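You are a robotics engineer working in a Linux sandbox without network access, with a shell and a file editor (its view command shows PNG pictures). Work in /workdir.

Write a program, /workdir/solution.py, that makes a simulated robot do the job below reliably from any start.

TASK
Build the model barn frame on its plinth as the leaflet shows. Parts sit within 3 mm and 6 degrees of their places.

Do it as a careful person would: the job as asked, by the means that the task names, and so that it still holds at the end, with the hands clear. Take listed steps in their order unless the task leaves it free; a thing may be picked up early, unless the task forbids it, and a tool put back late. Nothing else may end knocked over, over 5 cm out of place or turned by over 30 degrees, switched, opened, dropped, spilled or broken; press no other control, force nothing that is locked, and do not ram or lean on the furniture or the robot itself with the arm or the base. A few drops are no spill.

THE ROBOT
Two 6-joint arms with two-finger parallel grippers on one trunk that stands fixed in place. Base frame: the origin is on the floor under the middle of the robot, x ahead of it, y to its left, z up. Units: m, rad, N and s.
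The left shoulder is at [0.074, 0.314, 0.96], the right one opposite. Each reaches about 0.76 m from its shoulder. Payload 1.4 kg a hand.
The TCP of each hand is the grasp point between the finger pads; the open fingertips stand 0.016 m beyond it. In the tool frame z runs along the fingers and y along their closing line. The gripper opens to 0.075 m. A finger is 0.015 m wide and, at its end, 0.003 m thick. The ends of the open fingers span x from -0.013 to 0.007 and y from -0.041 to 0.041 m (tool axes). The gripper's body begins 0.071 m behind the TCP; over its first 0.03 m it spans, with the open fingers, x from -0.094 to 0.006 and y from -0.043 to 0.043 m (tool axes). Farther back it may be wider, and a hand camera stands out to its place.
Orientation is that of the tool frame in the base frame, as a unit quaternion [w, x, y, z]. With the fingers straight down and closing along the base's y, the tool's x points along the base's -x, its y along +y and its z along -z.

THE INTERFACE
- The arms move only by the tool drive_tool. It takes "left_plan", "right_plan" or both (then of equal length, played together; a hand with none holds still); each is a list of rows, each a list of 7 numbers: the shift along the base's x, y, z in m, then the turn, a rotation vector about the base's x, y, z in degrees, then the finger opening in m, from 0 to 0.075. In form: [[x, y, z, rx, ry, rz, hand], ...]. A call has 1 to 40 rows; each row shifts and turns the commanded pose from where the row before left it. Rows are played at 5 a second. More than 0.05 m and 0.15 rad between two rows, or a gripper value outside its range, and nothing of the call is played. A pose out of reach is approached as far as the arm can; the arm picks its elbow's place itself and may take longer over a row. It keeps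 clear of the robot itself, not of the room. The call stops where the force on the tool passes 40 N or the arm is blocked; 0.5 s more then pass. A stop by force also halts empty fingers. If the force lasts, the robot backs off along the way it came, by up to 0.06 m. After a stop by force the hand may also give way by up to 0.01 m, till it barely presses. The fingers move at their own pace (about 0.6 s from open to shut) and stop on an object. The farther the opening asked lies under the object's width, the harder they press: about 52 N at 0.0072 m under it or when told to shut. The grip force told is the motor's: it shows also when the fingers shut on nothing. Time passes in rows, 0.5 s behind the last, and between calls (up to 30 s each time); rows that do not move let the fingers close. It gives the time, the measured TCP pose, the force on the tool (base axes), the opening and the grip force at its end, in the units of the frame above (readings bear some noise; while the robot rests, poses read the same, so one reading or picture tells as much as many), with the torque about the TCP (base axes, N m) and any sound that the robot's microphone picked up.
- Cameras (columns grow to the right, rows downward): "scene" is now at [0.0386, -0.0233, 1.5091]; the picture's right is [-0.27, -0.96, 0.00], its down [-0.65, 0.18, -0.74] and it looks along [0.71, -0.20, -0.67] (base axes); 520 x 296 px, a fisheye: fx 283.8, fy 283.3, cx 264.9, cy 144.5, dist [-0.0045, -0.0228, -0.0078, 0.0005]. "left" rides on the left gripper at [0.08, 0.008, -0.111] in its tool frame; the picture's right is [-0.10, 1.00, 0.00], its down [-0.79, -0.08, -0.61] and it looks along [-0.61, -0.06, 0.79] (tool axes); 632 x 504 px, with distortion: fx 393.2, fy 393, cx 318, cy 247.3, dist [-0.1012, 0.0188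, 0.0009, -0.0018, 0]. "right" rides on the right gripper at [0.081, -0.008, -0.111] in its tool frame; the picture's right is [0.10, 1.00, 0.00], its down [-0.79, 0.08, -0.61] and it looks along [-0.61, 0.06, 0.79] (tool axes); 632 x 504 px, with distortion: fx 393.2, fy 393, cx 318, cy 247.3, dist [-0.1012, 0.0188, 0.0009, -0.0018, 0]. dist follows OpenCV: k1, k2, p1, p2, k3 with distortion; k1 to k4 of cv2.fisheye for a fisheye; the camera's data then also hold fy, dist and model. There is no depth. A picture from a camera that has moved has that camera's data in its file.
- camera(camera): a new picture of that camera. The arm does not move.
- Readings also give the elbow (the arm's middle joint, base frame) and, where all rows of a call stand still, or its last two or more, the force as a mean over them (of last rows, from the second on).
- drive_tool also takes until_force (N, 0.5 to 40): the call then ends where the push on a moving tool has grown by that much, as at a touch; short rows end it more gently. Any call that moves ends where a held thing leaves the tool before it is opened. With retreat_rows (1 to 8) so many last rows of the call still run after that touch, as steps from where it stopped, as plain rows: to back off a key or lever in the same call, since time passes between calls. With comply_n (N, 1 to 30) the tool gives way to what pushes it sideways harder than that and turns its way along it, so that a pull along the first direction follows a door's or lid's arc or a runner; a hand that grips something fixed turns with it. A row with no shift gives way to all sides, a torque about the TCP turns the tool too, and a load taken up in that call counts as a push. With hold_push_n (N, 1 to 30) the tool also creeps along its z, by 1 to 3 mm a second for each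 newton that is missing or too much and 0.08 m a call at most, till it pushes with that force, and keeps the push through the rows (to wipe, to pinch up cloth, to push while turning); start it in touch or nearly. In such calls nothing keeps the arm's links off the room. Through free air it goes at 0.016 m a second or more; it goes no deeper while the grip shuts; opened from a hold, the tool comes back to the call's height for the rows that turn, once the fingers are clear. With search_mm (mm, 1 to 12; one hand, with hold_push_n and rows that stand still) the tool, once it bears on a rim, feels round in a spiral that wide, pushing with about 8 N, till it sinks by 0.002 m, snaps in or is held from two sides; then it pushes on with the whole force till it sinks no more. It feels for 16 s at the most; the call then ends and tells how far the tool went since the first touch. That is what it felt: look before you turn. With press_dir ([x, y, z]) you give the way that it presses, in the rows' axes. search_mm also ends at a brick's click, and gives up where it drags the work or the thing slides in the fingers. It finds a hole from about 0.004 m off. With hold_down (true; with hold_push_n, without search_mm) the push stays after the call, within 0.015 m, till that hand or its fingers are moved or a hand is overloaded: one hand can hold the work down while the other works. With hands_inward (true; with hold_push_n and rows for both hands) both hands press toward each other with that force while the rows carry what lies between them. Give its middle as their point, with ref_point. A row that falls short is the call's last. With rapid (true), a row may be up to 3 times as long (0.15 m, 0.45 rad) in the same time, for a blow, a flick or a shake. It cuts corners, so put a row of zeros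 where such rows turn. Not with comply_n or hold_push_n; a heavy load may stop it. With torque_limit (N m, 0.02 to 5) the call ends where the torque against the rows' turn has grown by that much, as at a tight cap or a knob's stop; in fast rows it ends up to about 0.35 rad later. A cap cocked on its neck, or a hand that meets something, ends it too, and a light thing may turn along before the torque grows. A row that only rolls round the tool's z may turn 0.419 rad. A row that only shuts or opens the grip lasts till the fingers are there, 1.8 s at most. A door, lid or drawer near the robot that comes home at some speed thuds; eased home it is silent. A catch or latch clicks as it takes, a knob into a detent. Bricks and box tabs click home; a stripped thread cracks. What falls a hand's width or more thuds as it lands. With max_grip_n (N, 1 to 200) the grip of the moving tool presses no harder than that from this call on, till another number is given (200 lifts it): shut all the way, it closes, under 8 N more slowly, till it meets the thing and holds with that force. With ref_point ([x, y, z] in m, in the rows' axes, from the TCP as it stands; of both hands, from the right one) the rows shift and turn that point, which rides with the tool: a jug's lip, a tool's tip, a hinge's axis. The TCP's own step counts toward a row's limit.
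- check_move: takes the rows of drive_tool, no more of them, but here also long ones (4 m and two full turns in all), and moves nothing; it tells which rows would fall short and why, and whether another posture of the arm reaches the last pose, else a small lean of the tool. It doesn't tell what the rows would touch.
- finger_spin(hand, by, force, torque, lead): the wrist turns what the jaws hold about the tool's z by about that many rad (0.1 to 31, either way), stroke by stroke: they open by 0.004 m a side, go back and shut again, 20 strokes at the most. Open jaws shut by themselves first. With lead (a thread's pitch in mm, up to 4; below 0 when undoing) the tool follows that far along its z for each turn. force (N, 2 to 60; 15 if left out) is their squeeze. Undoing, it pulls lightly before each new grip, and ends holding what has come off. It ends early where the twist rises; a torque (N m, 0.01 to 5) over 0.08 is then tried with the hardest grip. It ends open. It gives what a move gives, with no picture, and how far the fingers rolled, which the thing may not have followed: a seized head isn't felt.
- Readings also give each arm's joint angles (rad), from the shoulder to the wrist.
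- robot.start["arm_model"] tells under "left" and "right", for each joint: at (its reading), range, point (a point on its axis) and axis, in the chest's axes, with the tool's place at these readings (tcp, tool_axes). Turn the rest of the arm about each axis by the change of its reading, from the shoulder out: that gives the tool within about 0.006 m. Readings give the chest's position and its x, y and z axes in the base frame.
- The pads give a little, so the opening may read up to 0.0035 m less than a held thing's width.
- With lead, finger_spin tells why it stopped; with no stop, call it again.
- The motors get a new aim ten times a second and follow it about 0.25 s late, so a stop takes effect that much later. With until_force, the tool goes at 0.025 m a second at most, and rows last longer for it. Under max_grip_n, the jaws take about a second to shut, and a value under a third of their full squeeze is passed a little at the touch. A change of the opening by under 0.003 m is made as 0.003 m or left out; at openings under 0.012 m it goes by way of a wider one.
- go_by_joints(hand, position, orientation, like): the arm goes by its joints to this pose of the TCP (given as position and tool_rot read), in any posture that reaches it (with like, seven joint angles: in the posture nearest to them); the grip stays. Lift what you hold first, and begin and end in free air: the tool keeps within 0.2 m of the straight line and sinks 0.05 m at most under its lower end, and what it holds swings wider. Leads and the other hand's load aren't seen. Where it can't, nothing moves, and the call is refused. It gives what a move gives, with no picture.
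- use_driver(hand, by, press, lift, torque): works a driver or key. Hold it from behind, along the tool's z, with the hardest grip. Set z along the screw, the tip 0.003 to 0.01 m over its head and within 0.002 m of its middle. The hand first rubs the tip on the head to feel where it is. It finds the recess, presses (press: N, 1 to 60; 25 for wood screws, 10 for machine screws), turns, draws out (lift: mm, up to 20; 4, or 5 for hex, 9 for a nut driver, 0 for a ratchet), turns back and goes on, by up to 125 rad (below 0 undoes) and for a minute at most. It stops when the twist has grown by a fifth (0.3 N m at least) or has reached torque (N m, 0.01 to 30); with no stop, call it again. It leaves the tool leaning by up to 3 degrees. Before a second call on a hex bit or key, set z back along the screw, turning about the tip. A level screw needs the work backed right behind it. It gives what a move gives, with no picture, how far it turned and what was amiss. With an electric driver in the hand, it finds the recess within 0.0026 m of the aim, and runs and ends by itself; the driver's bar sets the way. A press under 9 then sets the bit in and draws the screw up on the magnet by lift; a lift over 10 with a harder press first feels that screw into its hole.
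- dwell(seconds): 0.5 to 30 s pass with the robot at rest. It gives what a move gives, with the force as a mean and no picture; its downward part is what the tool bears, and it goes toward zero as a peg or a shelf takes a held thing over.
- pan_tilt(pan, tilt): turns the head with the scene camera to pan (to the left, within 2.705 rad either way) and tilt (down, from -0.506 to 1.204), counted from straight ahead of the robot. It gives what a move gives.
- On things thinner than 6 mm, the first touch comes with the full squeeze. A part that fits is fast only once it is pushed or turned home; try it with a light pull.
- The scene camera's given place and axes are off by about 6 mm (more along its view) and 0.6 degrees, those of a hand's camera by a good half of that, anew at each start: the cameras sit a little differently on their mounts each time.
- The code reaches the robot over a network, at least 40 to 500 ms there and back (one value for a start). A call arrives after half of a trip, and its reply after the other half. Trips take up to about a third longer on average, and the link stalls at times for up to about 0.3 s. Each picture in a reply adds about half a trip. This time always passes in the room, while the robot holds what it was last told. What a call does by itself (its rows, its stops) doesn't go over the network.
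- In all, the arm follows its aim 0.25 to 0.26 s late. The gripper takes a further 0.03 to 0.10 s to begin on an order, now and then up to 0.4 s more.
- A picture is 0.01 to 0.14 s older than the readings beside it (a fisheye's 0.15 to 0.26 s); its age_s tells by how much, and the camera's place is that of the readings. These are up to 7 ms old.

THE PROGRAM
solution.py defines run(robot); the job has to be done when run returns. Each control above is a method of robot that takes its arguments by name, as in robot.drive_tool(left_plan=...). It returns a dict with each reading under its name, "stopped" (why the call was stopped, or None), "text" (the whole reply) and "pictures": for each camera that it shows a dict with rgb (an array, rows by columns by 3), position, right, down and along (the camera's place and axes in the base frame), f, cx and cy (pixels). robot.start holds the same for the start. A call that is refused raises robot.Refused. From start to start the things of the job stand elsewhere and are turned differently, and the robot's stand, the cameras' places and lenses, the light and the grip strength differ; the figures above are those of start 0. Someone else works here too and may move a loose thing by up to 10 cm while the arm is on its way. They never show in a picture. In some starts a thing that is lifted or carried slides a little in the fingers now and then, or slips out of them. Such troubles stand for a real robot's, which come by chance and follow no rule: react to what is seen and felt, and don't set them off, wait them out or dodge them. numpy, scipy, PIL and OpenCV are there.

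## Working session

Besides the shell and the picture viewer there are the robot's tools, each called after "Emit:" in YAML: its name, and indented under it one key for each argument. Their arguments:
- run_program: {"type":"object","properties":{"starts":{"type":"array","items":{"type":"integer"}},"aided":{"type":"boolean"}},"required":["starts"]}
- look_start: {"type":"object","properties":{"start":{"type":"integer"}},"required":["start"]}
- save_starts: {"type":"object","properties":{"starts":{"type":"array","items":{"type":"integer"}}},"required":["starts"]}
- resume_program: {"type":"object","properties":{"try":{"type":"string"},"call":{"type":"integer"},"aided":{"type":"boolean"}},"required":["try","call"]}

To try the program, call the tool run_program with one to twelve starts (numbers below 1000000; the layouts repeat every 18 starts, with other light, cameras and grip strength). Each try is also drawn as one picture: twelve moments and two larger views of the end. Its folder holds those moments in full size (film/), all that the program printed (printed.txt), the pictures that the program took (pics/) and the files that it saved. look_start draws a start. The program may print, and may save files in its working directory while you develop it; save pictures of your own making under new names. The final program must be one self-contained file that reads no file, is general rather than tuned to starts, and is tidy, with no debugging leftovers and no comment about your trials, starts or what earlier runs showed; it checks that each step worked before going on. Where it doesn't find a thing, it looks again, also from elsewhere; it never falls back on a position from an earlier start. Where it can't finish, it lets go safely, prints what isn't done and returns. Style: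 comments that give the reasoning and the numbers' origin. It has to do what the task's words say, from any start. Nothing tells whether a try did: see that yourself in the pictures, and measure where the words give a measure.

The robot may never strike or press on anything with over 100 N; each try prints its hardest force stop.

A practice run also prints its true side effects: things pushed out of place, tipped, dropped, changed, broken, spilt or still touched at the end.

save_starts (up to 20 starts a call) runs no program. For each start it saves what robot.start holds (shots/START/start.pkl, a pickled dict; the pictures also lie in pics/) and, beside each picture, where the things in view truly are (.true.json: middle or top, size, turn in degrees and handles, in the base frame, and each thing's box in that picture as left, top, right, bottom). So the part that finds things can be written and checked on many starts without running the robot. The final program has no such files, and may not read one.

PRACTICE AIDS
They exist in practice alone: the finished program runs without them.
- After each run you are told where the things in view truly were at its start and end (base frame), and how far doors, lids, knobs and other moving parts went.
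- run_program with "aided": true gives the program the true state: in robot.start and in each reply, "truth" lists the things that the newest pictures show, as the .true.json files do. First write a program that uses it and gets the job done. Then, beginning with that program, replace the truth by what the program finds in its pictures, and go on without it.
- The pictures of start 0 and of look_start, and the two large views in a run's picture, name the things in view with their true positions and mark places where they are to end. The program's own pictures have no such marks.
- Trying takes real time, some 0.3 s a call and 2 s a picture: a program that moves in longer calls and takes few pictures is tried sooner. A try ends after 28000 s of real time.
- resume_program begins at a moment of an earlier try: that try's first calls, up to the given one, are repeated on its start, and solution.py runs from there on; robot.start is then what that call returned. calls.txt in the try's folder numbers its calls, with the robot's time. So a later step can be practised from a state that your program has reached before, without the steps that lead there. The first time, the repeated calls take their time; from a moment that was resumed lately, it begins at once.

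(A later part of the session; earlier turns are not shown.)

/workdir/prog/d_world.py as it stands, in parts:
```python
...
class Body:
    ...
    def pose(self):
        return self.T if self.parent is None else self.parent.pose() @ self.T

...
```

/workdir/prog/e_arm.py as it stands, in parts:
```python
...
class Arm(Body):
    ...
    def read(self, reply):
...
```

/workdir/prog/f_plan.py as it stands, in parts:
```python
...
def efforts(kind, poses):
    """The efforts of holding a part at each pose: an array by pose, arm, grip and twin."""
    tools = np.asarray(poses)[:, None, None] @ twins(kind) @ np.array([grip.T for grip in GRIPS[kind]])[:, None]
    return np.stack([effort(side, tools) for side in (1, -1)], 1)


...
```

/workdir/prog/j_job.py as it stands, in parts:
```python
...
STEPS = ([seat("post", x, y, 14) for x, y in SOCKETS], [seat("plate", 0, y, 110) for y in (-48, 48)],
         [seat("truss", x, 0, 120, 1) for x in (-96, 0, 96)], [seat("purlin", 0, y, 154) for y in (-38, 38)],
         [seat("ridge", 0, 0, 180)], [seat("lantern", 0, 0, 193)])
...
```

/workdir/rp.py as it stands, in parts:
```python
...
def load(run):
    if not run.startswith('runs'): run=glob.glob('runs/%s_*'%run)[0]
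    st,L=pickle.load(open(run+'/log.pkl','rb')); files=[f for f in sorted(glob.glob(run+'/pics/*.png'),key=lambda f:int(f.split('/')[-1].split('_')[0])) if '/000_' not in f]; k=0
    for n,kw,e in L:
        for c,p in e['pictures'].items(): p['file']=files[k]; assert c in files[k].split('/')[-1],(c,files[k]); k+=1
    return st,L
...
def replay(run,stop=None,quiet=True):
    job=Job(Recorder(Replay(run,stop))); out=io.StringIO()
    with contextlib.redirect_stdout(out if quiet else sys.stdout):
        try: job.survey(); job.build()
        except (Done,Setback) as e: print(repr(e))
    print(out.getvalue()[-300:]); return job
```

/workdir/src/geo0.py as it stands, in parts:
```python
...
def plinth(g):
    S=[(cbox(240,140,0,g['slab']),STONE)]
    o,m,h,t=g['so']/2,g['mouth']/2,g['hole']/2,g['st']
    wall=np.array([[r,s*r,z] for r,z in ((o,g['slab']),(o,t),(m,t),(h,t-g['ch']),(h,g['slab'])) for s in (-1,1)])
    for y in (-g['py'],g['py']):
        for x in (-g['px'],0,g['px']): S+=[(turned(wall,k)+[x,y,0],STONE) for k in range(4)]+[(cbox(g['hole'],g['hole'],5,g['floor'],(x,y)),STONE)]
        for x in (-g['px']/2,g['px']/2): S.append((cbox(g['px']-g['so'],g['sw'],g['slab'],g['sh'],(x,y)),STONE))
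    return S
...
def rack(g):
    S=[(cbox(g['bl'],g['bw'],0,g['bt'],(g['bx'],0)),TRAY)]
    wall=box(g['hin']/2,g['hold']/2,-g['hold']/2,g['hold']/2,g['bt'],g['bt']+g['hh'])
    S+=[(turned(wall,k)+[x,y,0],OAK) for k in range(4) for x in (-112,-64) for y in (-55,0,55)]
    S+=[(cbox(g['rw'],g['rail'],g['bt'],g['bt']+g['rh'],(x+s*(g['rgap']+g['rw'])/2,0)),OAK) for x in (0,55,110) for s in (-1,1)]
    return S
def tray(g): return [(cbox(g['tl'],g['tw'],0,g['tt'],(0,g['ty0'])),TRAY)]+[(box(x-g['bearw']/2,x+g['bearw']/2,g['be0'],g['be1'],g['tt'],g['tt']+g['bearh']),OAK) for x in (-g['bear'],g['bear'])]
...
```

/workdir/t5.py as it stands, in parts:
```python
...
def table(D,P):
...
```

Emit:
run_program:
  starts: [0,9,8,17]
  aided: true

```text
start 0: the program ran to its end; ended at 387 s after 178 calls; force stops 0; side effects: none; picture: runs/012_start0/film.png
truly, at the start (base frame, m): barn plinth middle [0.561, 0.108, 0.755], turned -97.0 degrees; barn post middle [0.433, 0.42, 0.805], turned -90.0 degrees; barn post middle [0.433, 0.365, 0.805], turned -90.0 degrees; barn post middle [0.432, 0.31, 0.805], turned -90.0 degrees; barn post middle [0.481, 0.419, 0.805], turned -90.0 degrees; barn post middle [0.481, 0.364, 0.805], turned -90.0 degrees; barn post middle [0.48, 0.309, 0.805], turned -90.0 degrees; wall plate middle [0.547, -0.069, 0.762], turned -4.0 degrees; wall plate middle [0.544, -0.113, 0.762], turned -4.0 degrees; roof truss middle [0.545, 0.364, 0.782], turned -90.0 degrees; roof truss middle [0.6, 0.364, 0.782], turned -90.0 degrees; roof truss middle [0.655, 0.364, 0.782], turned -90.0 degrees; roof purlin middle [0.542, -0.155, 0.765], turned -4.0 degrees; roof purlin middle [0.539, -0.195, 0.765], turned -4.0 degrees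; ridge beam middle [0.536, -0.235, 0.768], turned -4.0 degrees; roof lantern middle [0.404, -0.279, 0.772], turned 14.0 degrees
truly, at the end (base frame, m): barn plinth middle [0.41, 0.107, 0.755], turned -88.0 degrees; barn post middle [0.366, 0.009, 0.811], turned -88.0 degrees; barn post middle [0.458, 0.109, 0.811], turned -88.0 degrees; barn post middle [0.462, 0.013, 0.811], turned -88.0 degrees; barn post middle [0.359, 0.201, 0.812], turned -88.0 degrees; barn post middle [0.362, 0.106, 0.811], turned -88.0 degrees; barn post middle [0.455, 0.205, 0.811], turned -88.0 degrees; wall plate middle [0.547, -0.069, 0.762], turned -4.0 degrees; wall plate middle [0.544, -0.113, 0.762], turned -4.0 degrees; roof truss middle [0.545, 0.364, 0.782], turned -90.0 degrees; roof truss middle [0.6, 0.364, 0.782], turned -90.0 degrees; roof truss middle [0.655, 0.364, 0.782], turned -90.0 degrees; roof purlin middle [0.542, -0.155, 0.765], turned -4.0 degrees; roof purlin middle [0.539, -0.195, 0.765], turned -4.0 degrees; ridge beam middle [0.536, -0.235, 0.768], turned -4.0 degrees; roof lantern middle [0.404, -0.279, 0.772], turned 14.0 degrees
0. -0.  0.][ 0. -0. -0.] post:155/0.77 low 
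126 l put   d[-0.4 -0.7  0.1] err[-0.8  0.3  0.4][-0.1  0.5 -0.1] slip[ 0.4 -0.  -0.1][0.  0.3 0. ] post:140/0.78 low 
129 l put   d[ 0.1 -1.1  0.6] SET[-0.2 -0.8  0.1][-0.3  0.2  0. ] post:130/0.68 low 
plan post left 10.4 pitch 0.0 heading -89.0
131 l reach d[ 2.5 -0.9  1.6] err[ 0.8  1.1 88. ][-0.1  0.   0.4] post:96/0.69 low 
134 l reach d[ 0.1 -0.1 -0.2] err[ 0.5  1.5 48.5][-0.1 -0.1  0.2] post:118/0.71 low 
137 l reach d[0.2 0.5 0.4] err[ 0.8 -1.5 49.1][ 0.1 -0.   0.1] post:117/0.63 low 
140 l reach d[ 0.6 -0.4  0.6] err[ 0.5  0.2 50. ][-0.1 -0.4 -0.2] post:121/0.68 low 
142 l reach d[-0.5  0.2 -1.7] err[-1.1  0.5 -2.3][-0.1  0.2 -0.2] post:134/0.70 low 
145 l pick  d[1.1 0.1 1.3] slip[0.6 0.7 0.8][-0.4 -0.3  0. ] post:155/0.79 low 
147 l put   d[ 0.9  0.9 -1.4] err[-3.4 -0.8 48.9][ 0.4  0.9 -0.3] slip[ 0.1 -0.  -0.1][0. 0. 0.] post:154/0.75 low 
150 l put   d[ 0.6  1.4 -0.5] err[ 1.1  2.1 22.5][ 0.3 -0.2  0.4] slip[ 0. -0. -0.][-0.  -0.   0.1] post:154/0.77 low 
153 l put   d[ 0.3  1.  -0.3] err[ 0.8 -0.1 22.1][ 0.  -0.2 -0.3] slip[ 0. -0. -0.][ 0. -0.  0.] post:156/0.79 low 
155 l put   d[0.6 0.4 0.1] err[-0.1  0.8  1.2][ 0.3  0.1 -0.3] slip[ 0.1 -0.1  0. ][0.  0.1 0. ] post:136/0.80 low 
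158 l put   d[ 0.5 -0.2 -1. ] SET[-0.7 -0.1  0.2][ 0.1  0.4 -0.2] post:117/0.62 low 
plan post left 10.4 pitch 10.0 heading 1.0
160 l reach d[ 0.  -1.9  0.4] err[-3.6  0.6 90.8][-1.1 -0.1  0.2] post:120/0.62 low 
163 l reach d[ 0.1 -1.3  0.6] err[-1.3 -0.6 44.9][-0.3  0.4 -0. ] post:128/0.57 low 
165 l reach d[-0.1 -0.2  0.2] err[1.4 0.5 0.5][-0.3  0.1  0. ] post:142/0.68 low 
168 l pick  d[ 0.  -0.6  0.2] slip[ 0.2  0.3 -0. ][-0.3 -0.  -0.1] post:156/0.74 low 
170 l put   d[0.7 0.1 0.3] err[ 0.7  1.8 52.3][ 0.  -0.3  0.1] slip[ 0.   0.1 -0.1][-0. -0. -0.] post:157/0.75 low 
173 l put   d[-0.8  0.4 -0.5] err[-0.4 -0.3 21.9][-0.1  0.1 -0.1] slip[ 0.  0. -0.][-0. -0.  0.] post:153/0.72 low 
175 l put   d[ 0.1 -0.3  0.8] err[-0.1 -0.3 -0. ][-0.1  0.1  0. ] slip[-0. -0. -0.][-0.  -0.  -0.1] post:136/0.75 low 
178 l put   d[ 0.6 -0.2  0.4] SET[ 0.2 -0.3  0.1][0.  0.1 0. ] post:130/0.70 low 
Traceback (most recent call last):
  File "solution.py", line 1166, in run
    try: _run(r)
         ~~~~^^^
  File "solution.py", line 1111, in run
    job.build()
    ~~~~~~~~~^^
  File "solution.py", line 1099, in build
    raise Setback(f"no plan for {kind}")
<run_path>.Setback: no plan for plate
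cpu 24.295966774 calls 178 pics 63
END

start 9: the program ran to its end; ended at 615 s after 302 calls; force stops 0; side effects: none; picture: runs/012_start9/film.png
truly, at the start (base frame, m): barn plinth middle [0.477, 0.015, 0.755], turned -91.0 degrees; barn post middle [0.331, 0.309, 0.805], turned -90.0 degrees; barn post middle [0.331, 0.254, 0.805], turned -90.0 degrees; barn post middle [0.331, 0.199, 0.805], turned -90.0 degrees; barn post middle [0.379, 0.309, 0.805], turned -90.0 degrees; barn post middle [0.379, 0.254, 0.805], turned -90.0 degrees; barn post middle [0.379, 0.199, 0.805], turned -90.0 degrees; wall plate middle [0.44, -0.164, 0.762], turned 0.0 degrees; wall plate middle [0.44, -0.208, 0.762], turned 0.0 degrees; roof truss middle [0.443, 0.254, 0.782], turned -90.0 degrees; roof truss middle [0.498, 0.254, 0.782], turned -90.0 degrees; roof truss middle [0.553, 0.254, 0.782], turned -90.0 degrees; roof purlin middle [0.44, -0.25, 0.765], turned 0.0 degrees; roof purlin middle [0.44, -0.29, 0.765], turned 0.0 degrees; ridge beam middle [0.44, -0.331, 0.768], turned 0.0 degrees; roof lantern middle [0.431, -0.382, 0.772], turned 124.0 degrees
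truly, at the end (base frame, m): barn plinth middle [0.343, 0.01, 0.755], turned -89.0 degrees; barn post middle [0.392, -0.085, 0.811], turned -180.0 degrees; barn post middle [0.296, -0.086, 0.811], turned -179.0 degrees; barn post middle [0.39, 0.107, 0.811], turned 90.0 degrees; barn post middle [0.294, 0.106, 0.811], turned -89.0 degrees; wall plate middle [0.296, 0.01, 0.855], turned 91.0 degrees; wall plate middle [0.392, 0.011, 0.855], turned 91.0 degrees; roof truss middle [0.344, -0.086, 0.894], turned -179.0 degrees; roof truss middle [0.343, 0.01, 0.894], turned -180.0 degrees; roof truss middle [0.553, 0.254, 0.782], turned -89.0 degrees; roof purlin middle [0.44, -0.25, 0.765], turned 0.0 degrees; roof purlin middle [0.44, -0.29, 0.765], turned 0.0 degrees; ridge beam middle [0.44, -0.331, 0.768], turned 0.0 degrees; roof lantern middle [0.431, -0.382, 0.772], turned 124.0 degrees; post and truss board middle [0.443, 0.254, 0.752], turned -90.0 degrees; leaflet middle [0.719, -0.003, 0.873], turned -92.0 degrees
err[-0.1  0.6  0.4][-0.1 -0.1  0.1] truss:500/0.68 low 
280 l pick  d[-0.1 -1.1  0.9] slip[-0.9  0.2  0.4][-0.3 -0.4 -0.2] truss:534/0.71 low 
282 l put   d[-0.2  0.4 -0.6] err[-0.7 -0.8 41.4][ 0.8  0.2 -0.4] slip[-0.   0.  -0.1][-0. -0. -0.] truss:534/0.69 low post:60/0.39
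285 l put   d[ 0.4  0.2 -0.3] err[-0.5  0.5 14.3][-0.2 -0.1 -0.1] slip[-0.  0. -0.][-0. -0. -0.] truss:533/0.70 low 
287 l put   d[-0.2  0.1 -0.2] err[ 0.2 -0.5 -0.2][-0.3 -0.  -0. ] slip[-0.2 -0.   0. ][ 0.  -0.2 -0.1] truss:532/0.69 low 
290 l put   d[-0.3  0.3 -0.6] SET[ 0.4  0.2 -0.1][-0.   0.  -0.1] truss:518/0.70 low 
plan truss left 10.8 pitch 10.0 heading -89.0
292 l reach d[ 0.3 -1.   3.4] err[ 0.9  2.  58.4][-0.  -0.3  0.3] truss:488/0.67 low 
295 l reach d[-0.5 -1.2  0.9] err[-0.9 -3.3 15.5][ 0.2 -0.2  0.1] truss:495/0.69 low 
298 l reach d[ 0.3 -0.1  1.3] err[ 1.   0.1 15.9][-0.2 -0.2 -0.2] truss:496/0.69 low 
300 l reach d[-0.1 -0.3  0.5] err[-0.1  0.5  0.7][-0.5  0.  -0.1] truss:502/0.68 low 
STOP 302 stopped in row 7 (left hand): the held thing left the tool; the commanded pose is now the measured one time_s: 615.3 | left_position: [0.5554, 0.2533, 0.8526] | left_tool_rot: [0.107, -0.013, 0.994, -0.006] | left_force: [0.1, -0.8, -2.6] | left_torque: [0.08, -0.04, -0.02] | left_grip_width: 0.0 | left_gripper_force: 1.7 | left_joint angles: [0.087, 0.965, 0.0, 0.899, 1.061, 1.58, 0.112] | left_elbow: [0.296, 0.279
Traceback (most recent call last):
  File "solution.py", line 1166, in run
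    try: _run(r)
         ~~~~^^^
  File "solution.py", line 1111, in run
    job.build()
    ~~~~~~~~~^^
  File "solution.py", line 1103, in build
    self.pick(arm, part, grip, twin)
    ~~~~~~~~~^^^^^^^^^^^^^^^^^^^^^^^
  File "solution.py", line 1047, in pick
    arm.line(self.above(arm, arm.pose(), 0.035))
    ~~~~~~~~^^^^^^^^^^^^^^^^^^^^^^^^^^^^^^^^^^^^
  File "solution.py", line 720, in line
    self.move([self.joints(nudged(start, step * (k + 1) / count)) for k in range(count)], rate, free)
    ~~~~~~~~~^^^^^^^^^^^^^^^^^^^^^^^^^^^^^^^^^^^^^^^^^^^^^^^^^^^^^^^^^^^^^^^^^^^^^^^^^^^^^^^^^^^^^^^^
  File "solution.py", line 711, in move
    self.send(aims[1:])
    ~~~~~~~~~^^^^^^^^^^
  File "solution.py", line 673, in send
    raise Setback(f"the {self.name} arm stopped: {reply['stopped'] or 'out of reach'}")
<run_path>.Setback: the left arm stopped: stopped in row 7 (left hand): the held thing left the tool; the commanded pose is now the measured one
cpu 37.72802761 calls 302 pics 107
END

start 8: the program ran to its end; ended at 934 s after 416 calls; force stops 0; side effects: none; picture: runs/012_start8/film.png
truly, at the start (base frame, m): barn plinth middle [0.474, 0.108, 0.755], turned -81.0 degrees; barn post middle [0.328, 0.407, 0.805], turned -85.0 degrees; barn post middle [0.333, 0.353, 0.805], turned -85.0 degrees; barn post middle [0.337, 0.298, 0.805], turned -85.0 degrees; barn post middle [0.376, 0.412, 0.805], turned -85.0 degrees; barn post middle [0.381, 0.357, 0.805], turned -85.0 degrees; barn post middle [0.385, 0.302, 0.805], turned -85.0 degrees; wall plate middle [0.41, -0.068, 0.762], turned 4.0 degrees; wall plate middle [0.412, -0.112, 0.762], turned 4.0 degrees; roof truss middle [0.444, 0.362, 0.782], turned -85.0 degrees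; roof truss middle [0.499, 0.367, 0.782], turned -85.0 degrees; roof truss middle [0.554, 0.372, 0.782], turned -85.0 degrees; roof purlin middle [0.415, -0.154, 0.765], turned 4.0 degrees; roof purlin middle [0.417, -0.194, 0.765], turned 4.0 degrees; ridge beam middle [0.472, -0.258, 0.763], turned -18.0 degrees; roof lantern middle [0.333, -0.292, 0.772], turned -86.0 degrees
truly, at the end (base frame, m): barn plinth middle [0.323, 0.097, 0.755], turned -90.0 degrees; barn post middle [0.275, 0.001, 0.811], turned 180.0 degrees; barn post middle [0.372, 0.097, 0.811], turned 90.0 degrees; barn post middle [0.276, 0.193, 0.811], turned 90.0 degrees; barn post middle [0.275, 0.097, 0.811], turned 90.0 degrees; barn post middle [0.372, 0.193, 0.811], turned -90.0 degrees; wall plate middle [0.275, 0.097, 0.855], turned 90.0 degrees; wall plate middle [0.372, 0.096, 0.855], turned 90.0 degrees; roof truss middle [0.323, 0.001, 0.894], turned 179.0 degrees; roof truss middle [0.323, 0.097, 0.894], turned 180.0 degrees; roof truss middle [0.323, 0.193, 0.894], turned 180.0 degrees; roof purlin middle [0.286, 0.096, 0.902], turned 90.0 degrees; roof purlin middle [0.362, 0.096, 0.902], turned 90.0 degrees; ridge beam middle [0.323, 0.097, 0.931], turned 90.0 degrees; roof lantern middle [0.323, 0.096, 0.957], turned 90.0 degrees; post and truss board middle [0.444, 0.362, 0.752], turned -85.0 degrees
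06/0.74 low ridg:188/0.27
356 r put   d[ 1.  -1.7 -1.8] err[-3.3 -1.3 43.6][-0.1  0.   0.7] slip[ 0.  -0.   0.2][ 0.  -0.1 -0. ] purlin:106/0.66 low 
359 r put   d[ 0.3 -0.3 -0.7] err[ 0.1  0.3 14.6][0.1 0.2 0.2] slip[ 0.  -0.   0.1][ 0.  -0.1 -0. ] purlin:103/0.60 low 
361 r put   d[ 0.2 -0.   0. ] err[ 0.8 -0.4  0.8][ 1.2 -0.8 -0.1] slip[0.1 0.1 0.5][ 0.5 -0.7  0.1] purlin:102/0.60 low 
364 r put   d[-0.5 -0.2 -1.2] SET[ 0.5  0.7 -0. ][ 0.  -0.2  0.3] purlin:131/0.80 low 
plan ridge right 11.4 pitch 30.0 heading 89.0
366 r reach d[0.9 1.9 1.4] err[ 1.   0.9 63.6][ 0.5 -0.4 -0.1] ridge:136/0.46 low 
369 r reach d[1.2 1.3 0.8] err[ 1.7  1.3 21.4][ 0.4 -0.5  0.1] ridge:152/0.36 low ridg:152/0.36
372 r reach d[0.7 0.9 0.4] err[ 0.4  0.6 19.1][ 0.3 -0.3  0.1] ridge:154/0.41 low ridg:154/0.41
374 r reach d[0.4 0.8 0.9] err[-1.9 -0.1 -1.7][-0.2  0.5  0.3] ridge:164/0.42 low ridg:164/0.42
377 r pick  d[0.1 2.3 0.3] slip[-2.   0.4 -4.2][-0.   2.6  0.6] ridge:135/0.70 low 
379 r put   d[ 0.8 -1.5 -1.8] err[ 1.4 -2.6 42.1][-1.1 -0.1  0.1] slip[-0.2 -0.1  0.1][ 0.1  0.  -0.1] ridge:134/0.64 low 
382 r put   d[-0.3  1.   0.2] err[ 0.1  0.5 14. ][-0.1 -0.1  0.2] slip[-0. -0. -0.][ 0. -0. -0.] ridge:132/0.63 low 
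384 r put   d[ 0.4 -1.4 -0.7] err[ 0.4  0.4 -0.5][ 0.3 -0.3  0.3] slip[-0.1 -0.1 -0.3][ 0.   0.1 -0.2] ridge:131/0.71 low 
387 r put   d[-0.8  0.2 -1.7] SET[-1.1  0.5  0.1][-0.   0.   0.3] ridge:145/0.75 low 
plan lantern right 11.6 pitch 20.0 heading 89.0
390 r reach d[ 2.7  2.  -0.2] err[ 6.7  3.1 68.3][ 0.7 -1.5 -0.2] lantern:232/0.47 low 
393 r reach d[ 0.3  1.5 -0.8] err[ 0.8  2.9 25.9][ 0.5 -0.4 -0.2] lantern:237/0.73 low 
396 r reach d[ 0.5  0.7 -0.4] err[ 0.9  1.9 27.7][ 0.3 -0.3 -0.2] lantern:237/0.75 low 
399 r reach d[ 0.8  0.9 -0.1] err[ 0.5  0.8 26.2][ 0.1 -0.2 -0. ] lantern:236/0.76 low 
401 r reach d[-0.3  0.7 -0.3] err[ 0.   0.9 -1.5][0.1 0.  0. ] lantern:237/0.67 low 
404 r pick  d[ 0.8  0.7 -0.2] slip[-0.   0.3  0. ][-0.4  0.3  0.1] lantern:218/0.73 low 
407 r put   d[ 1.6 -1.5 -1.3] err[-0.3 -0.8 40.9][-1.   0.3  0.2] slip[-0.1  0.   0.2][-0.   0.1 -0. ] lantern:211/0.72 low 
410 r put   d[-0.7  0.1 -0.6] err[-0.6 -0.2 14.2][-0.2 -0.   0.3] slip[-0.   0.   0.1][0.  0.1 0. ] lantern:216/0.74 low 
412 r put   d[ 0.1 -0.3 -0.2] err[ 0.2 -0.4 -0. ][ 0.1 -0.1  0.1] slip[ 0.  -0.   0.2][0.1 0.2 0. ] lantern:213/0.74 low 
415 r put   d[-0.  -0.2 -1.5] SET[ 0.3  0.3 -0.2][ 0.2 -0.4  0.1] lantern:233/0.72 low 
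cpu 48.903698364 calls 416 pics 148
END

start 17: the program ran to its end; ended at 630 s after 312 calls; force stops 0; side effects: none; picture: runs/012_start17/film.png
truly, at the start (base frame, m): barn plinth middle [0.453, 0.13, 0.755], turned 27.0 degrees; barn post middle [0.33, 0.421, 0.805], turned -88.0 degrees; barn post middle [0.332, 0.366, 0.805], turned -88.0 degrees; barn post middle [0.334, 0.311, 0.805], turned -88.0 degrees; barn post middle [0.378, 0.423, 0.805], turned -88.0 degrees; barn post middle [0.38, 0.368, 0.805], turned -88.0 degrees; barn post middle [0.382, 0.313, 0.805], turned -88.0 degrees; wall plate middle [0.464, -0.062, 0.762], turned -6.0 degrees; wall plate middle [0.459, -0.106, 0.762], turned -6.0 degrees; roof truss middle [0.444, 0.37, 0.782], turned -88.0 degrees; roof truss middle [0.499, 0.373, 0.782], turned -88.0 degrees; roof truss middle [0.554, 0.375, 0.782], turned -88.0 degrees; roof purlin middle [0.454, -0.148, 0.765], turned -6.0 degrees; roof purlin middle [0.45, -0.188, 0.765], turned -6.0 degrees; ridge beam middle [0.502, -0.24, 0.764], turned 170.0 degrees; roof lantern middle [0.383, -0.283, 0.772], turned -101.0 degrees
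truly, at the end (base frame, m): barn plinth middle [0.453, 0.13, 0.755], turned 27.0 degrees; barn post middle [0.516, 0.216, 0.811], turned -63.0 degrees; barn post middle [0.345, 0.129, 0.811], turned -153.0 degrees; barn post middle [0.391, 0.042, 0.811], turned -153.0 degrees; wall plate middle [0.431, 0.173, 0.855], turned 27.0 degrees; wall plate middle [0.476, 0.087, 0.855], turned 28.0 degrees; roof truss middle [0.538, 0.174, 0.894], turned -63.0 degrees; roof truss middle [0.454, 0.13, 0.894], turned -63.0 degrees; roof truss middle [0.398, 0.104, 0.894], turned -67.0 degrees; roof purlin middle [0.454, -0.148, 0.765], turned -6.0 degrees; roof purlin middle [0.45, -0.188, 0.765], turned -6.0 degrees; ridge beam middle [0.502, -0.24, 0.764], turned 170.0 degrees; roof lantern middle [0.383, -0.283, 0.772], turned -101.0 degrees; beam board middle [0.452, -0.173, 0.748], turned -96.0 degrees; post and truss board middle [0.444, 0.37, 0.752], turned -88.0 degrees; leaflet middle [0.733, 0.09, 0.873], turned -95.0 degrees
-0.8  0.5 19. ][ 0.  -0.3 -0.1] slip[-0. -0.  0.][ 0. -0.  0.] truss:516/0.77 low 
292 l put   d[ 0.  -0.1 -0.1] err[ 1.3 -0.1  0.3][-0.3 -0.6 -0.1] slip[-0.1  0.   0. ][ 0.  -0.2  0. ] truss:518/0.78 low 
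295 l put   d[ 0.3 -0.8 -0.2] SET[ 0.8 -0.3 -0.2][-0.1 -0.1 -0.2] truss:526/0.77 low 
plan truss left 10.8 pitch 10.0 heading 28.0
297 l reach d[-0.1  0.1  2.3] err[-0.5  3.6 59.8][-0.3 -0.7  0.6] truss:489/0.69 low 
300 l reach d[ 0.2 -0.4  1.5] err[-1.8 -1.   9.4][-0.3  0.7 -0. ] truss:504/0.74 low 
303 l reach d[-0.   0.6  1.5] err[ 3.  -0.2 20.6][ 0.1 -1.1  0.1] truss:500/0.73 low 
306 l reach d[ 0.2 -0.4  1.9] err[ 0.1  1.  17.9][ 0.  -0.1  0.1] truss:499/0.73 low 
308 l reach d[-0.1  0.1  0.5] err[0.6 1.3 0.6][ 0.  -0.2  0.2] truss:510/0.72 low 
311 l pick  d[ 0.3 -0.4  0.5] slip[-0.1  0.5  0.1][-0.5 -0.2 -0.2] truss:539/0.74 low 
STOP 312 stopped in row 38 (left hand): the held thing left the tool; the commanded pose is now the measured one time_s: 630.0 | left_position: [0.3703, 0.0902, 1.0359] | left_tool_rot: [0.154, -0.233, 0.959, -0.047] | left_force: [-0.5, 0.2, 0.3] | left_torque: [-0.02, 0.03, 0.0] | left_grip_width: 0.0 | left_gripper_force: 0.0 | left_joint angles: [0.564, 0.241, 0.0, 1.328, 1.288, 1.726, 1.019] | left_elbow: [0.1299, 0.256,
Traceback (most recent call last):
  File "solution.py", line 1166, in run
    try: _run(r)
         ~~~~^^^
  File "solution.py", line 1111, in run
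    job.build()
    ~~~~~~~~~^^
  File "solution.py", line 1104, in build
    self.put(arm, self.plinth, target)
    ~~~~~~~~^^^^^^^^^^^^^^^^^^^^^^^^^^
  File "solution.py", line 1061, in put
    self.travel(arm, arm.joints(self.above(arm, tool(), hover + 0.03)))
    ~~~~~~~~~~~^^^^^^^^^^^^^^^^^^^^^^^^^^^^^^^^^^^^^^^^^^^^^^^^^^^^^^^^
  File "solution.py", line 893, in travel
    self.drive(arm, posture)
    ~~~~~~~~~~^^^^^^^^^^^^^^
  File "solution.py", line 898, in drive
    arm.move(route(arm, posture, obstacles, arm.held and (arm.held.shape, arm.held.T)), 0.1)
    ~~~~~~~~^^^^^^^^^^^^^^^^^^^^^^^^^^^^^^^^^^^^^^^^^^^^^^^^^^^^^^^^^^^^^^^^^^^^^^^^^^^^^^^^
  File "solution.py", line 711, in move
    self.send(aims[1:])
    ~~~~~~~~~^^^^^^^^^^
  File "solution.py", line 673, in send
    raise Setback(f"the {self.name} arm stopped: {reply['stopped'] or 'out of reach'}")
<run_path>.Setback: the left arm stopped: stopped in row 38 (left hand): the held thing left the tool; the commanded pose is now the measured one
cpu 39.90763543600001 calls 312 pics 117
END
```

View /workdir/runs/012_start17/film.png

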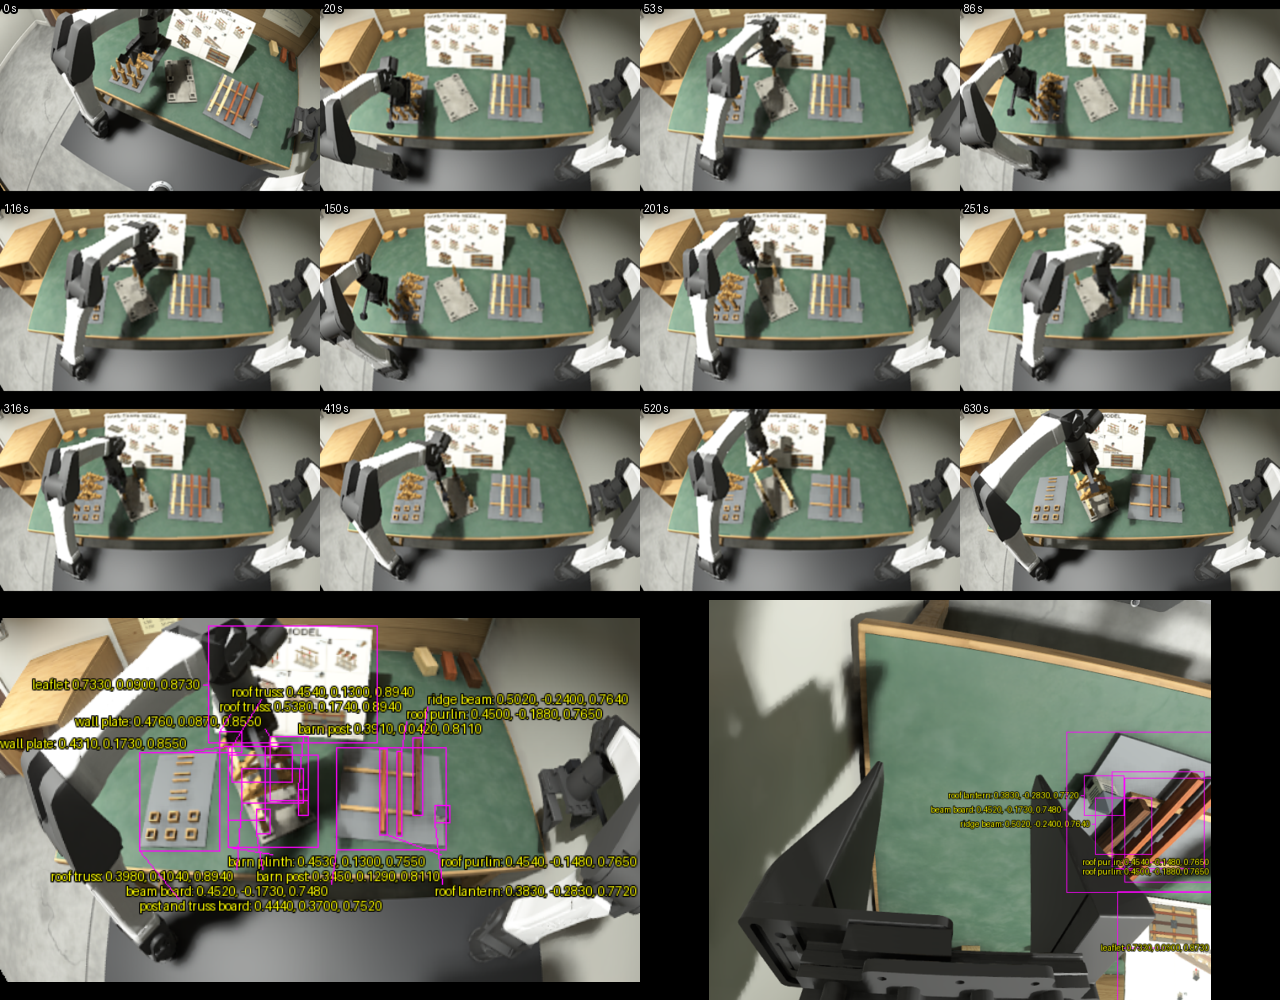

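```bash
cd /workdir; cat > u5.py <<'E'
exec(open('rp.py').read())
for r in ('runs/012_start17','runs/012_start9'):
    st,L=load(r)
    print([(i+1,[round(x*1e3,1) for x in [e[h+'_grip_width']]],e[h+'_gripper_force']) for i,(n,k,e) in enumerate(L) if n=='drive_tool' and i>250 for h in ['left'] if e[h+'_gripper_force']>1])
    print(L[-1][2]['text'][-700:])
E
python3 u5.py; grep -h "^plan\|^plinth" runs/012_start8/printed.txt | cut -c1-100 | tr '\n' ';'; grep -h -A8 "^plinth" runs/012_start0/printed.txt | cut -c1-220
```

```text
[(254, [23.2], 17.0), (255, [23.2], 16.5), (257, [23.1], 16.3), (259, [23.1], 16.1), (260, [23.1], 16.2), (262, [23.1], 16.8), (263, [23.1], 16.5), (265, [23.1], 16.6), (266, [23.1], 16.5), (268, [23.1], 16.0), (269, [23.1], 16.2), (271, [23.1], 16.3), (283, [23.7], 17.1), (284, [23.5], 17.1), (286, [23.4], 16.7), (288, [23.4], 16.4), (289, [23.4], 16.9), (291, [23.4], 16.3), (309, [23.4], 16.5), (310, [23.4], 16.3)]
int angles: [0.564, 0.241, 0.0, 1.328, 1.288, 1.726, 1.019]
left_elbow: [0.1299, 0.256, 1.2161]
right_position: [0.2584, -0.4639, 0.9554]
right_tool_rot: [0.001, -0.002, 1.0, 0.006]
right_force: [0.0, -0.2, -0.1]
right_torque: [0.02, 0.02, 0.02]
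right_grip_width: 0.075
right_gripper_force: 0.2
right_joint angles: [-0.6, 0.087, 0.0, 1.833, 1.227, 1.56, -0.604]
right_elbow: [0.0949, -0.3238, 1.2229]
left joints allow a turn about the tool's z of: [3.142, -1.047]
chest position: [0.0001, -0.0, 0.9601]
chest axes: [[1.0, 0.0, 0.0], [0.0, 1.0, 0.0], [0.0, 0.0, 1.0]]
head pan, tilt: [0.0, 1.051]
stopped in row 38 (left hand): the held thing left the tool; the commanded pose is now the measured one
[(252, [23.1], 16.0), (254, [23.1], 15.9), (255, [23.1], 16.1), (257, [23.1], 15.8), (258, [23.1], 16.0), (260, [23.1], 16.4), (278, [23.4], 16.1), (279, [23.4], 15.9), (281, [23.4], 15.9), (283, [23.4], 15.9), (284, [23.4], 16.5), (286, [23.4], 15.4), (301, [23.4], 15.9), (302, [0.0], 1.7)]
t_joint angles: [0.087, 0.965, 0.0, 0.899, 1.061, 1.58, 0.112]
left_elbow: [0.296, 0.2791, 1.11]
right_position: [0.26, -0.4691, 0.9581]
right_tool_rot: [0.001, 0.026, 1.0, -0.01]
right_force: [1.7, -0.8, 0.0]
right_torque: [-0.02, -0.03, -0.03]
right_grip_width: 0.0294
right_gripper_force: 0.1
right_joint angles: [-0.604, 0.091, 0.0, 1.817, 1.222, 1.587, -0.552]
right_elbow: [0.0959, -0.325, 1.223]
left joints allow a turn about the tool's z of: [2.269, -1.92]
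chest position: [-0.0, 0.0001, 0.9601]
chest axes: [[1.0, 0.0, 0.0], [0.0, 1.0, 0.0], [0.0, 0.0, 1.0]]
head pan, tilt: [0.0, 1.051]
stopped in row 7 (left hand): the held thing left the tool; the commanded pose is now the measured one
plinth [474. 108.] -81.0 28.941021084660946 [(array([320. ,  91.4]), -90, np.float64(19.5)), (array(;plinth [318.5  97.4] -89.77428952390714 9.811436703510498 [(array([320. ,  92.6]), -90, np.float64(1;plan post left 10.4 pitch 10.0 heading 0.0;plan post left 10.3 pitch 0.0 heading -90.0;plan post left 10.3 pitch 0.0 heading -0.0;plan post left 10.3 pitch 0.0 heading -90.0;plan post left 10.3 pitch 0.0 heading -90.0;plan post left 10.3 pitch 0.0 heading -90.0;plan plate right 11.3 pitch 20.0 heading 90.0;plan plate right 10.6 pitch 10.0 heading 89.0;plan truss left 10.6 pitch 10.0 heading -91.0;plan truss left 10.6 pitch 10.0 heading -91.0;plan truss left 10.8 pitch 10.0 heading -91.0;plan purlin right 11.5 pitch 30.0 heading 89.0;plan purlin right 10.8 pitch 20.0 heading 89.0;plan ridge right 11.4 pitch 30.0 heading 89.0;plan lantern right 11.6 pitch 20.0 heading 89.0;plinth [561. 108.] -97.0 93.87685035458333 [(array([425. , 106.9]), -90, np.float64(32.4)), (array([440. , 106.9]), -98, np.float64(32.9)), (array([425. , 121.9]), -90, np.float64(33.5))] 296
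  6 l reach d[11.7 -4.   4.1] err[-4.9 -3.1 59.9][-2.2 -2.3  1.2] plinth:964/0.76 low 
  9 l reach d[ 0.2 -2.3 -0.9] err[-2.8 -1.3 15.1][ 0.2  0.4 -0.5] plinth:929/0.76 low 
 12 l reach d[-0.6 -0.4 -0. ] err[ 0.5 -0.7 21.6][ 0.  -0.3  0.1] plinth:938/0.76 low 
 14 l reach d[1.  0.1 0.9] err[ 1.5 -0.5  1.4][-0.1 -0.5  0.1] plinth:876/0.76 low 
 31 l bring d[-1.  -0.9  0.6] low plin:971/0.76 tray:223/0.70 plat:168/0.89 plat:151/0.92 purl:130/0.91 purl:63/0.92 ridg:44/0.82 fing:70/0.82
plinth [424.2 105.4] -89.64103357585428 22.538441153199724 [(array([425. , 104.5]), -90, np.float64(30.5)), (array([425. , 119.5]), -90, np.float64(32.0))] 319
plan post left 10.8 pitch 20.0 heading 0.0
 33 l reach d[ 2.5 -4.4  3.6] err[-12.    0.6  92.9][-1.5 -1.   1.9] post:126/0.75 low 
 36 l reach d[ 1.5 -2.6  2.2] err[ 0.7 -3.8 51.4][-1.  -0.6  0. ] post:138/0.77 low 
 39 l reach d[ 0.6 -0.7  0.9] err[ 0.6 -1.3 49.3][ 0.3 -0.2 -0. ] post:144/0.76 low 
 41 l reach d[ 0.6 -0.6  0.4] err[0.4 0.7 1.6][-0.3 -0.  -0.5] post:140/0.70 low 
 44 l pick  d[-0.3 -0.4  0.2] slip[-0.9  0.2  0. ][-0.1 -0.3  0. ] post:157/0.78 low 
 46 l put   d[-1.3 -0.8 -2.7] err[-2.2  1.1 47.8][ 0.7 -0.3 -0.6] slip[-0.1 -0.1 -0.2][ 0.1 -0.1  0.1] post:158/0.82 low 
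 49 l put   d[-0.2 -0.5 -1. ] err[-0.3 -3.  24.2][-0.6 -0.3 -0.3] slip[-0. -0. -0.][ 0.  -0.   0.1] post:158/0.81 low 
```

```bash
cd /workdir; cat > u5.py <<'E'
exec(open('rp.py').read())
st,L=load('runs/012_start0'); last=None
for i,(n,k,e) in enumerate(L):
    for t in e.get('truth',[]):
        if t['name']=='barn plinth' and (t['centre'],t['yaw'])!=last: last=(t['centre'],t['yaw']); print(i+1,last)
for i in range(14,31): e=L[i][2]; print(i+1,L[i][0],e.get('left_position'),e.get('left_force'),e.get('left_grip_width'),e.get('left_tool_rot'))
job=replay('runs/012_start0')
print(job.plinth.pose()[:3,3]*1e3,job.rack.pose()[:3,3]*1e3,job.tray.pose()[:3,3]*1e3,job.table.T[2,3],np.degrees(job.arms[0].errors[6:]).reshape(3,6))
for kind,place in STEPS[1]:
  for part in [p for p in job.parts if p.kind=='plate']:
    T=efforts('plate',[part.pose(),job.plinth.pose()@place]).min(3); print(T[:,1])
E
python3 u5.py
```

```text
1 ([0.561, 0.108, 0.755], -97.0)
16 ([0.561, 0.108, 0.757], -97.0)
17 ([0.56, 0.108, 0.76], -97.0)
18 ([0.55, 0.109, 0.759], -95.0)
19 ([0.521, 0.108, 0.755], -94.0)
20 ([0.508, 0.108, 0.755], -93.0)
21 ([0.494, 0.107, 0.755], -93.0)
22 ([0.478, 0.106, 0.755], -92.0)
23 ([0.463, 0.105, 0.755], -92.0)
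24 ([0.449, 0.105, 0.755], -91.0)
25 ([0.436, 0.106, 0.755], -90.0)
26 ([0.424, 0.106, 0.755], -89.0)
27 ([0.411, 0.107, 0.755], -88.0)
28 ([0.41, 0.107, 0.755], -88.0)
15 drive_tool [0.5157, 0.1177, 0.7723] [2.0, -2.0, 3.7] 0.0299 [0.026, 0.753, 0.654, -0.072]
16 drive_tool [0.5131, 0.1159, 0.7725] [11.8, -4.8, 2.5] 0.0299 [0.039, 0.754, 0.652, -0.066]
17 drive_tool [0.5091, 0.1163, 0.7726] [13.6, -2.1, 1.3] 0.0299 [0.054, 0.755, 0.652, -0.052]
18 drive_tool [0.4984, 0.1162, 0.7723] [15.0, -1.3, -0.9] 0.0303 [0.052, 0.743, 0.666, -0.042]
19 drive_tool [0.4701, 0.1147, 0.7719] [12.8, -1.1, -2.2] 0.0303 [0.032, 0.736, 0.674, -0.056]
20 drive_tool [0.4568, 0.1146, 0.7717] [13.0, -1.4, -1.9] 0.0303 [0.034, 0.733, 0.677, -0.057]
21 drive_tool [0.4433, 0.1139, 0.7718] [12.7, -0.8, -2.7] 0.0303 [0.032, 0.731, 0.679, -0.062]
22 drive_tool [0.4277, 0.113, 0.7718] [13.2, -0.7, -2.5] 0.0299 [0.031, 0.728, 0.682, -0.066]
23 drive_tool [0.4132, 0.1124, 0.7718] [10.8, -1.0, -4.3] 0.0299 [0.027, 0.724, 0.686, -0.068]
24 drive_tool [0.3989, 0.1121, 0.7719] [10.0, -1.6, -5.4] 0.0299 [0.028, 0.72, 0.69, -0.068]
25 drive_tool [0.387, 0.1122, 0.7719] [10.0, -2.9, -5.0] 0.0299 [0.028, 0.713, 0.697, -0.069]
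26 drive_tool [0.3748, 0.1125, 0.7719] [10.6, -2.2, -5.1] 0.0299 [0.029, 0.708, 0.703, -0.066]
27 drive_tool [0.3621, 0.1132, 0.7718] [9.6, -2.6, -5.6] 0.0299 [0.029, 0.702, 0.709, -0.065]
28 drive_tool [0.3642, 0.1122, 0.7718] [0.7, 0.3, -1.0] 0.0299 [0.033, 0.701, 0.71, -0.063]
29 drive_tool [0.3641, 0.1123, 0.7718] [1.0, -0.2, -0.3] 0.0459 [0.034, 0.7, 0.71, -0.064]
30 drive_tool [0.3648, 0.1132, 0.8215] [-0.8, -0.1, -3.3] 0.0459 [0.032, 0.7, 0.711, -0.064]
31 camera None None None None
.9][-0.1  0.1 -0.1] slip[ 0.  0. -0.][-0. -0.  0.] post:153/0.72 low 
175 l put   d[ 0.1 -0.3  0.8] err[-0.1 -0.3 -0. ][-0.1  0.1  0. ] slip[-0. -0. -0.][-0.  -0.  -0.1] post:136/0.75 low 
178 l put   d[ 0.6 -0.2  0.4] SET[ 0.2 -0.3  0.1][0.  0.1 0. ] post:130/0.70 low 
Setback('no plan for plate')

[426.7 103.1 737.8] [564.  358.4 737.8] [ 552.7 -185.6  737.8] 0.7377922800755625 [[ 0.  -0.2 -0.6 -3.6  1.3 -0.9]
 [-0.1 -0.  -0.   0.  -0.  -0. ]
 [ 0.   0.2  0.3  0.3 -0.4  0.1]]
[[inf inf inf inf inf inf inf 0.8 1.1 1.7]
 [inf inf inf inf inf inf inf 0.8 1.1 1.7]]
[[inf inf inf inf inf inf 0.9 0.7 1.1 1.7]
 [inf inf inf inf inf inf inf 0.8 1.1 1.7]]
[[inf inf inf inf inf inf inf 0.8 1.1 1.7]
 [inf inf inf inf inf inf inf inf inf 1.8]]
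[[inf inf inf inf inf inf 0.9 0.7 1.1 1.7]
 [inf inf inf inf inf inf inf inf inf 1.8]]
```

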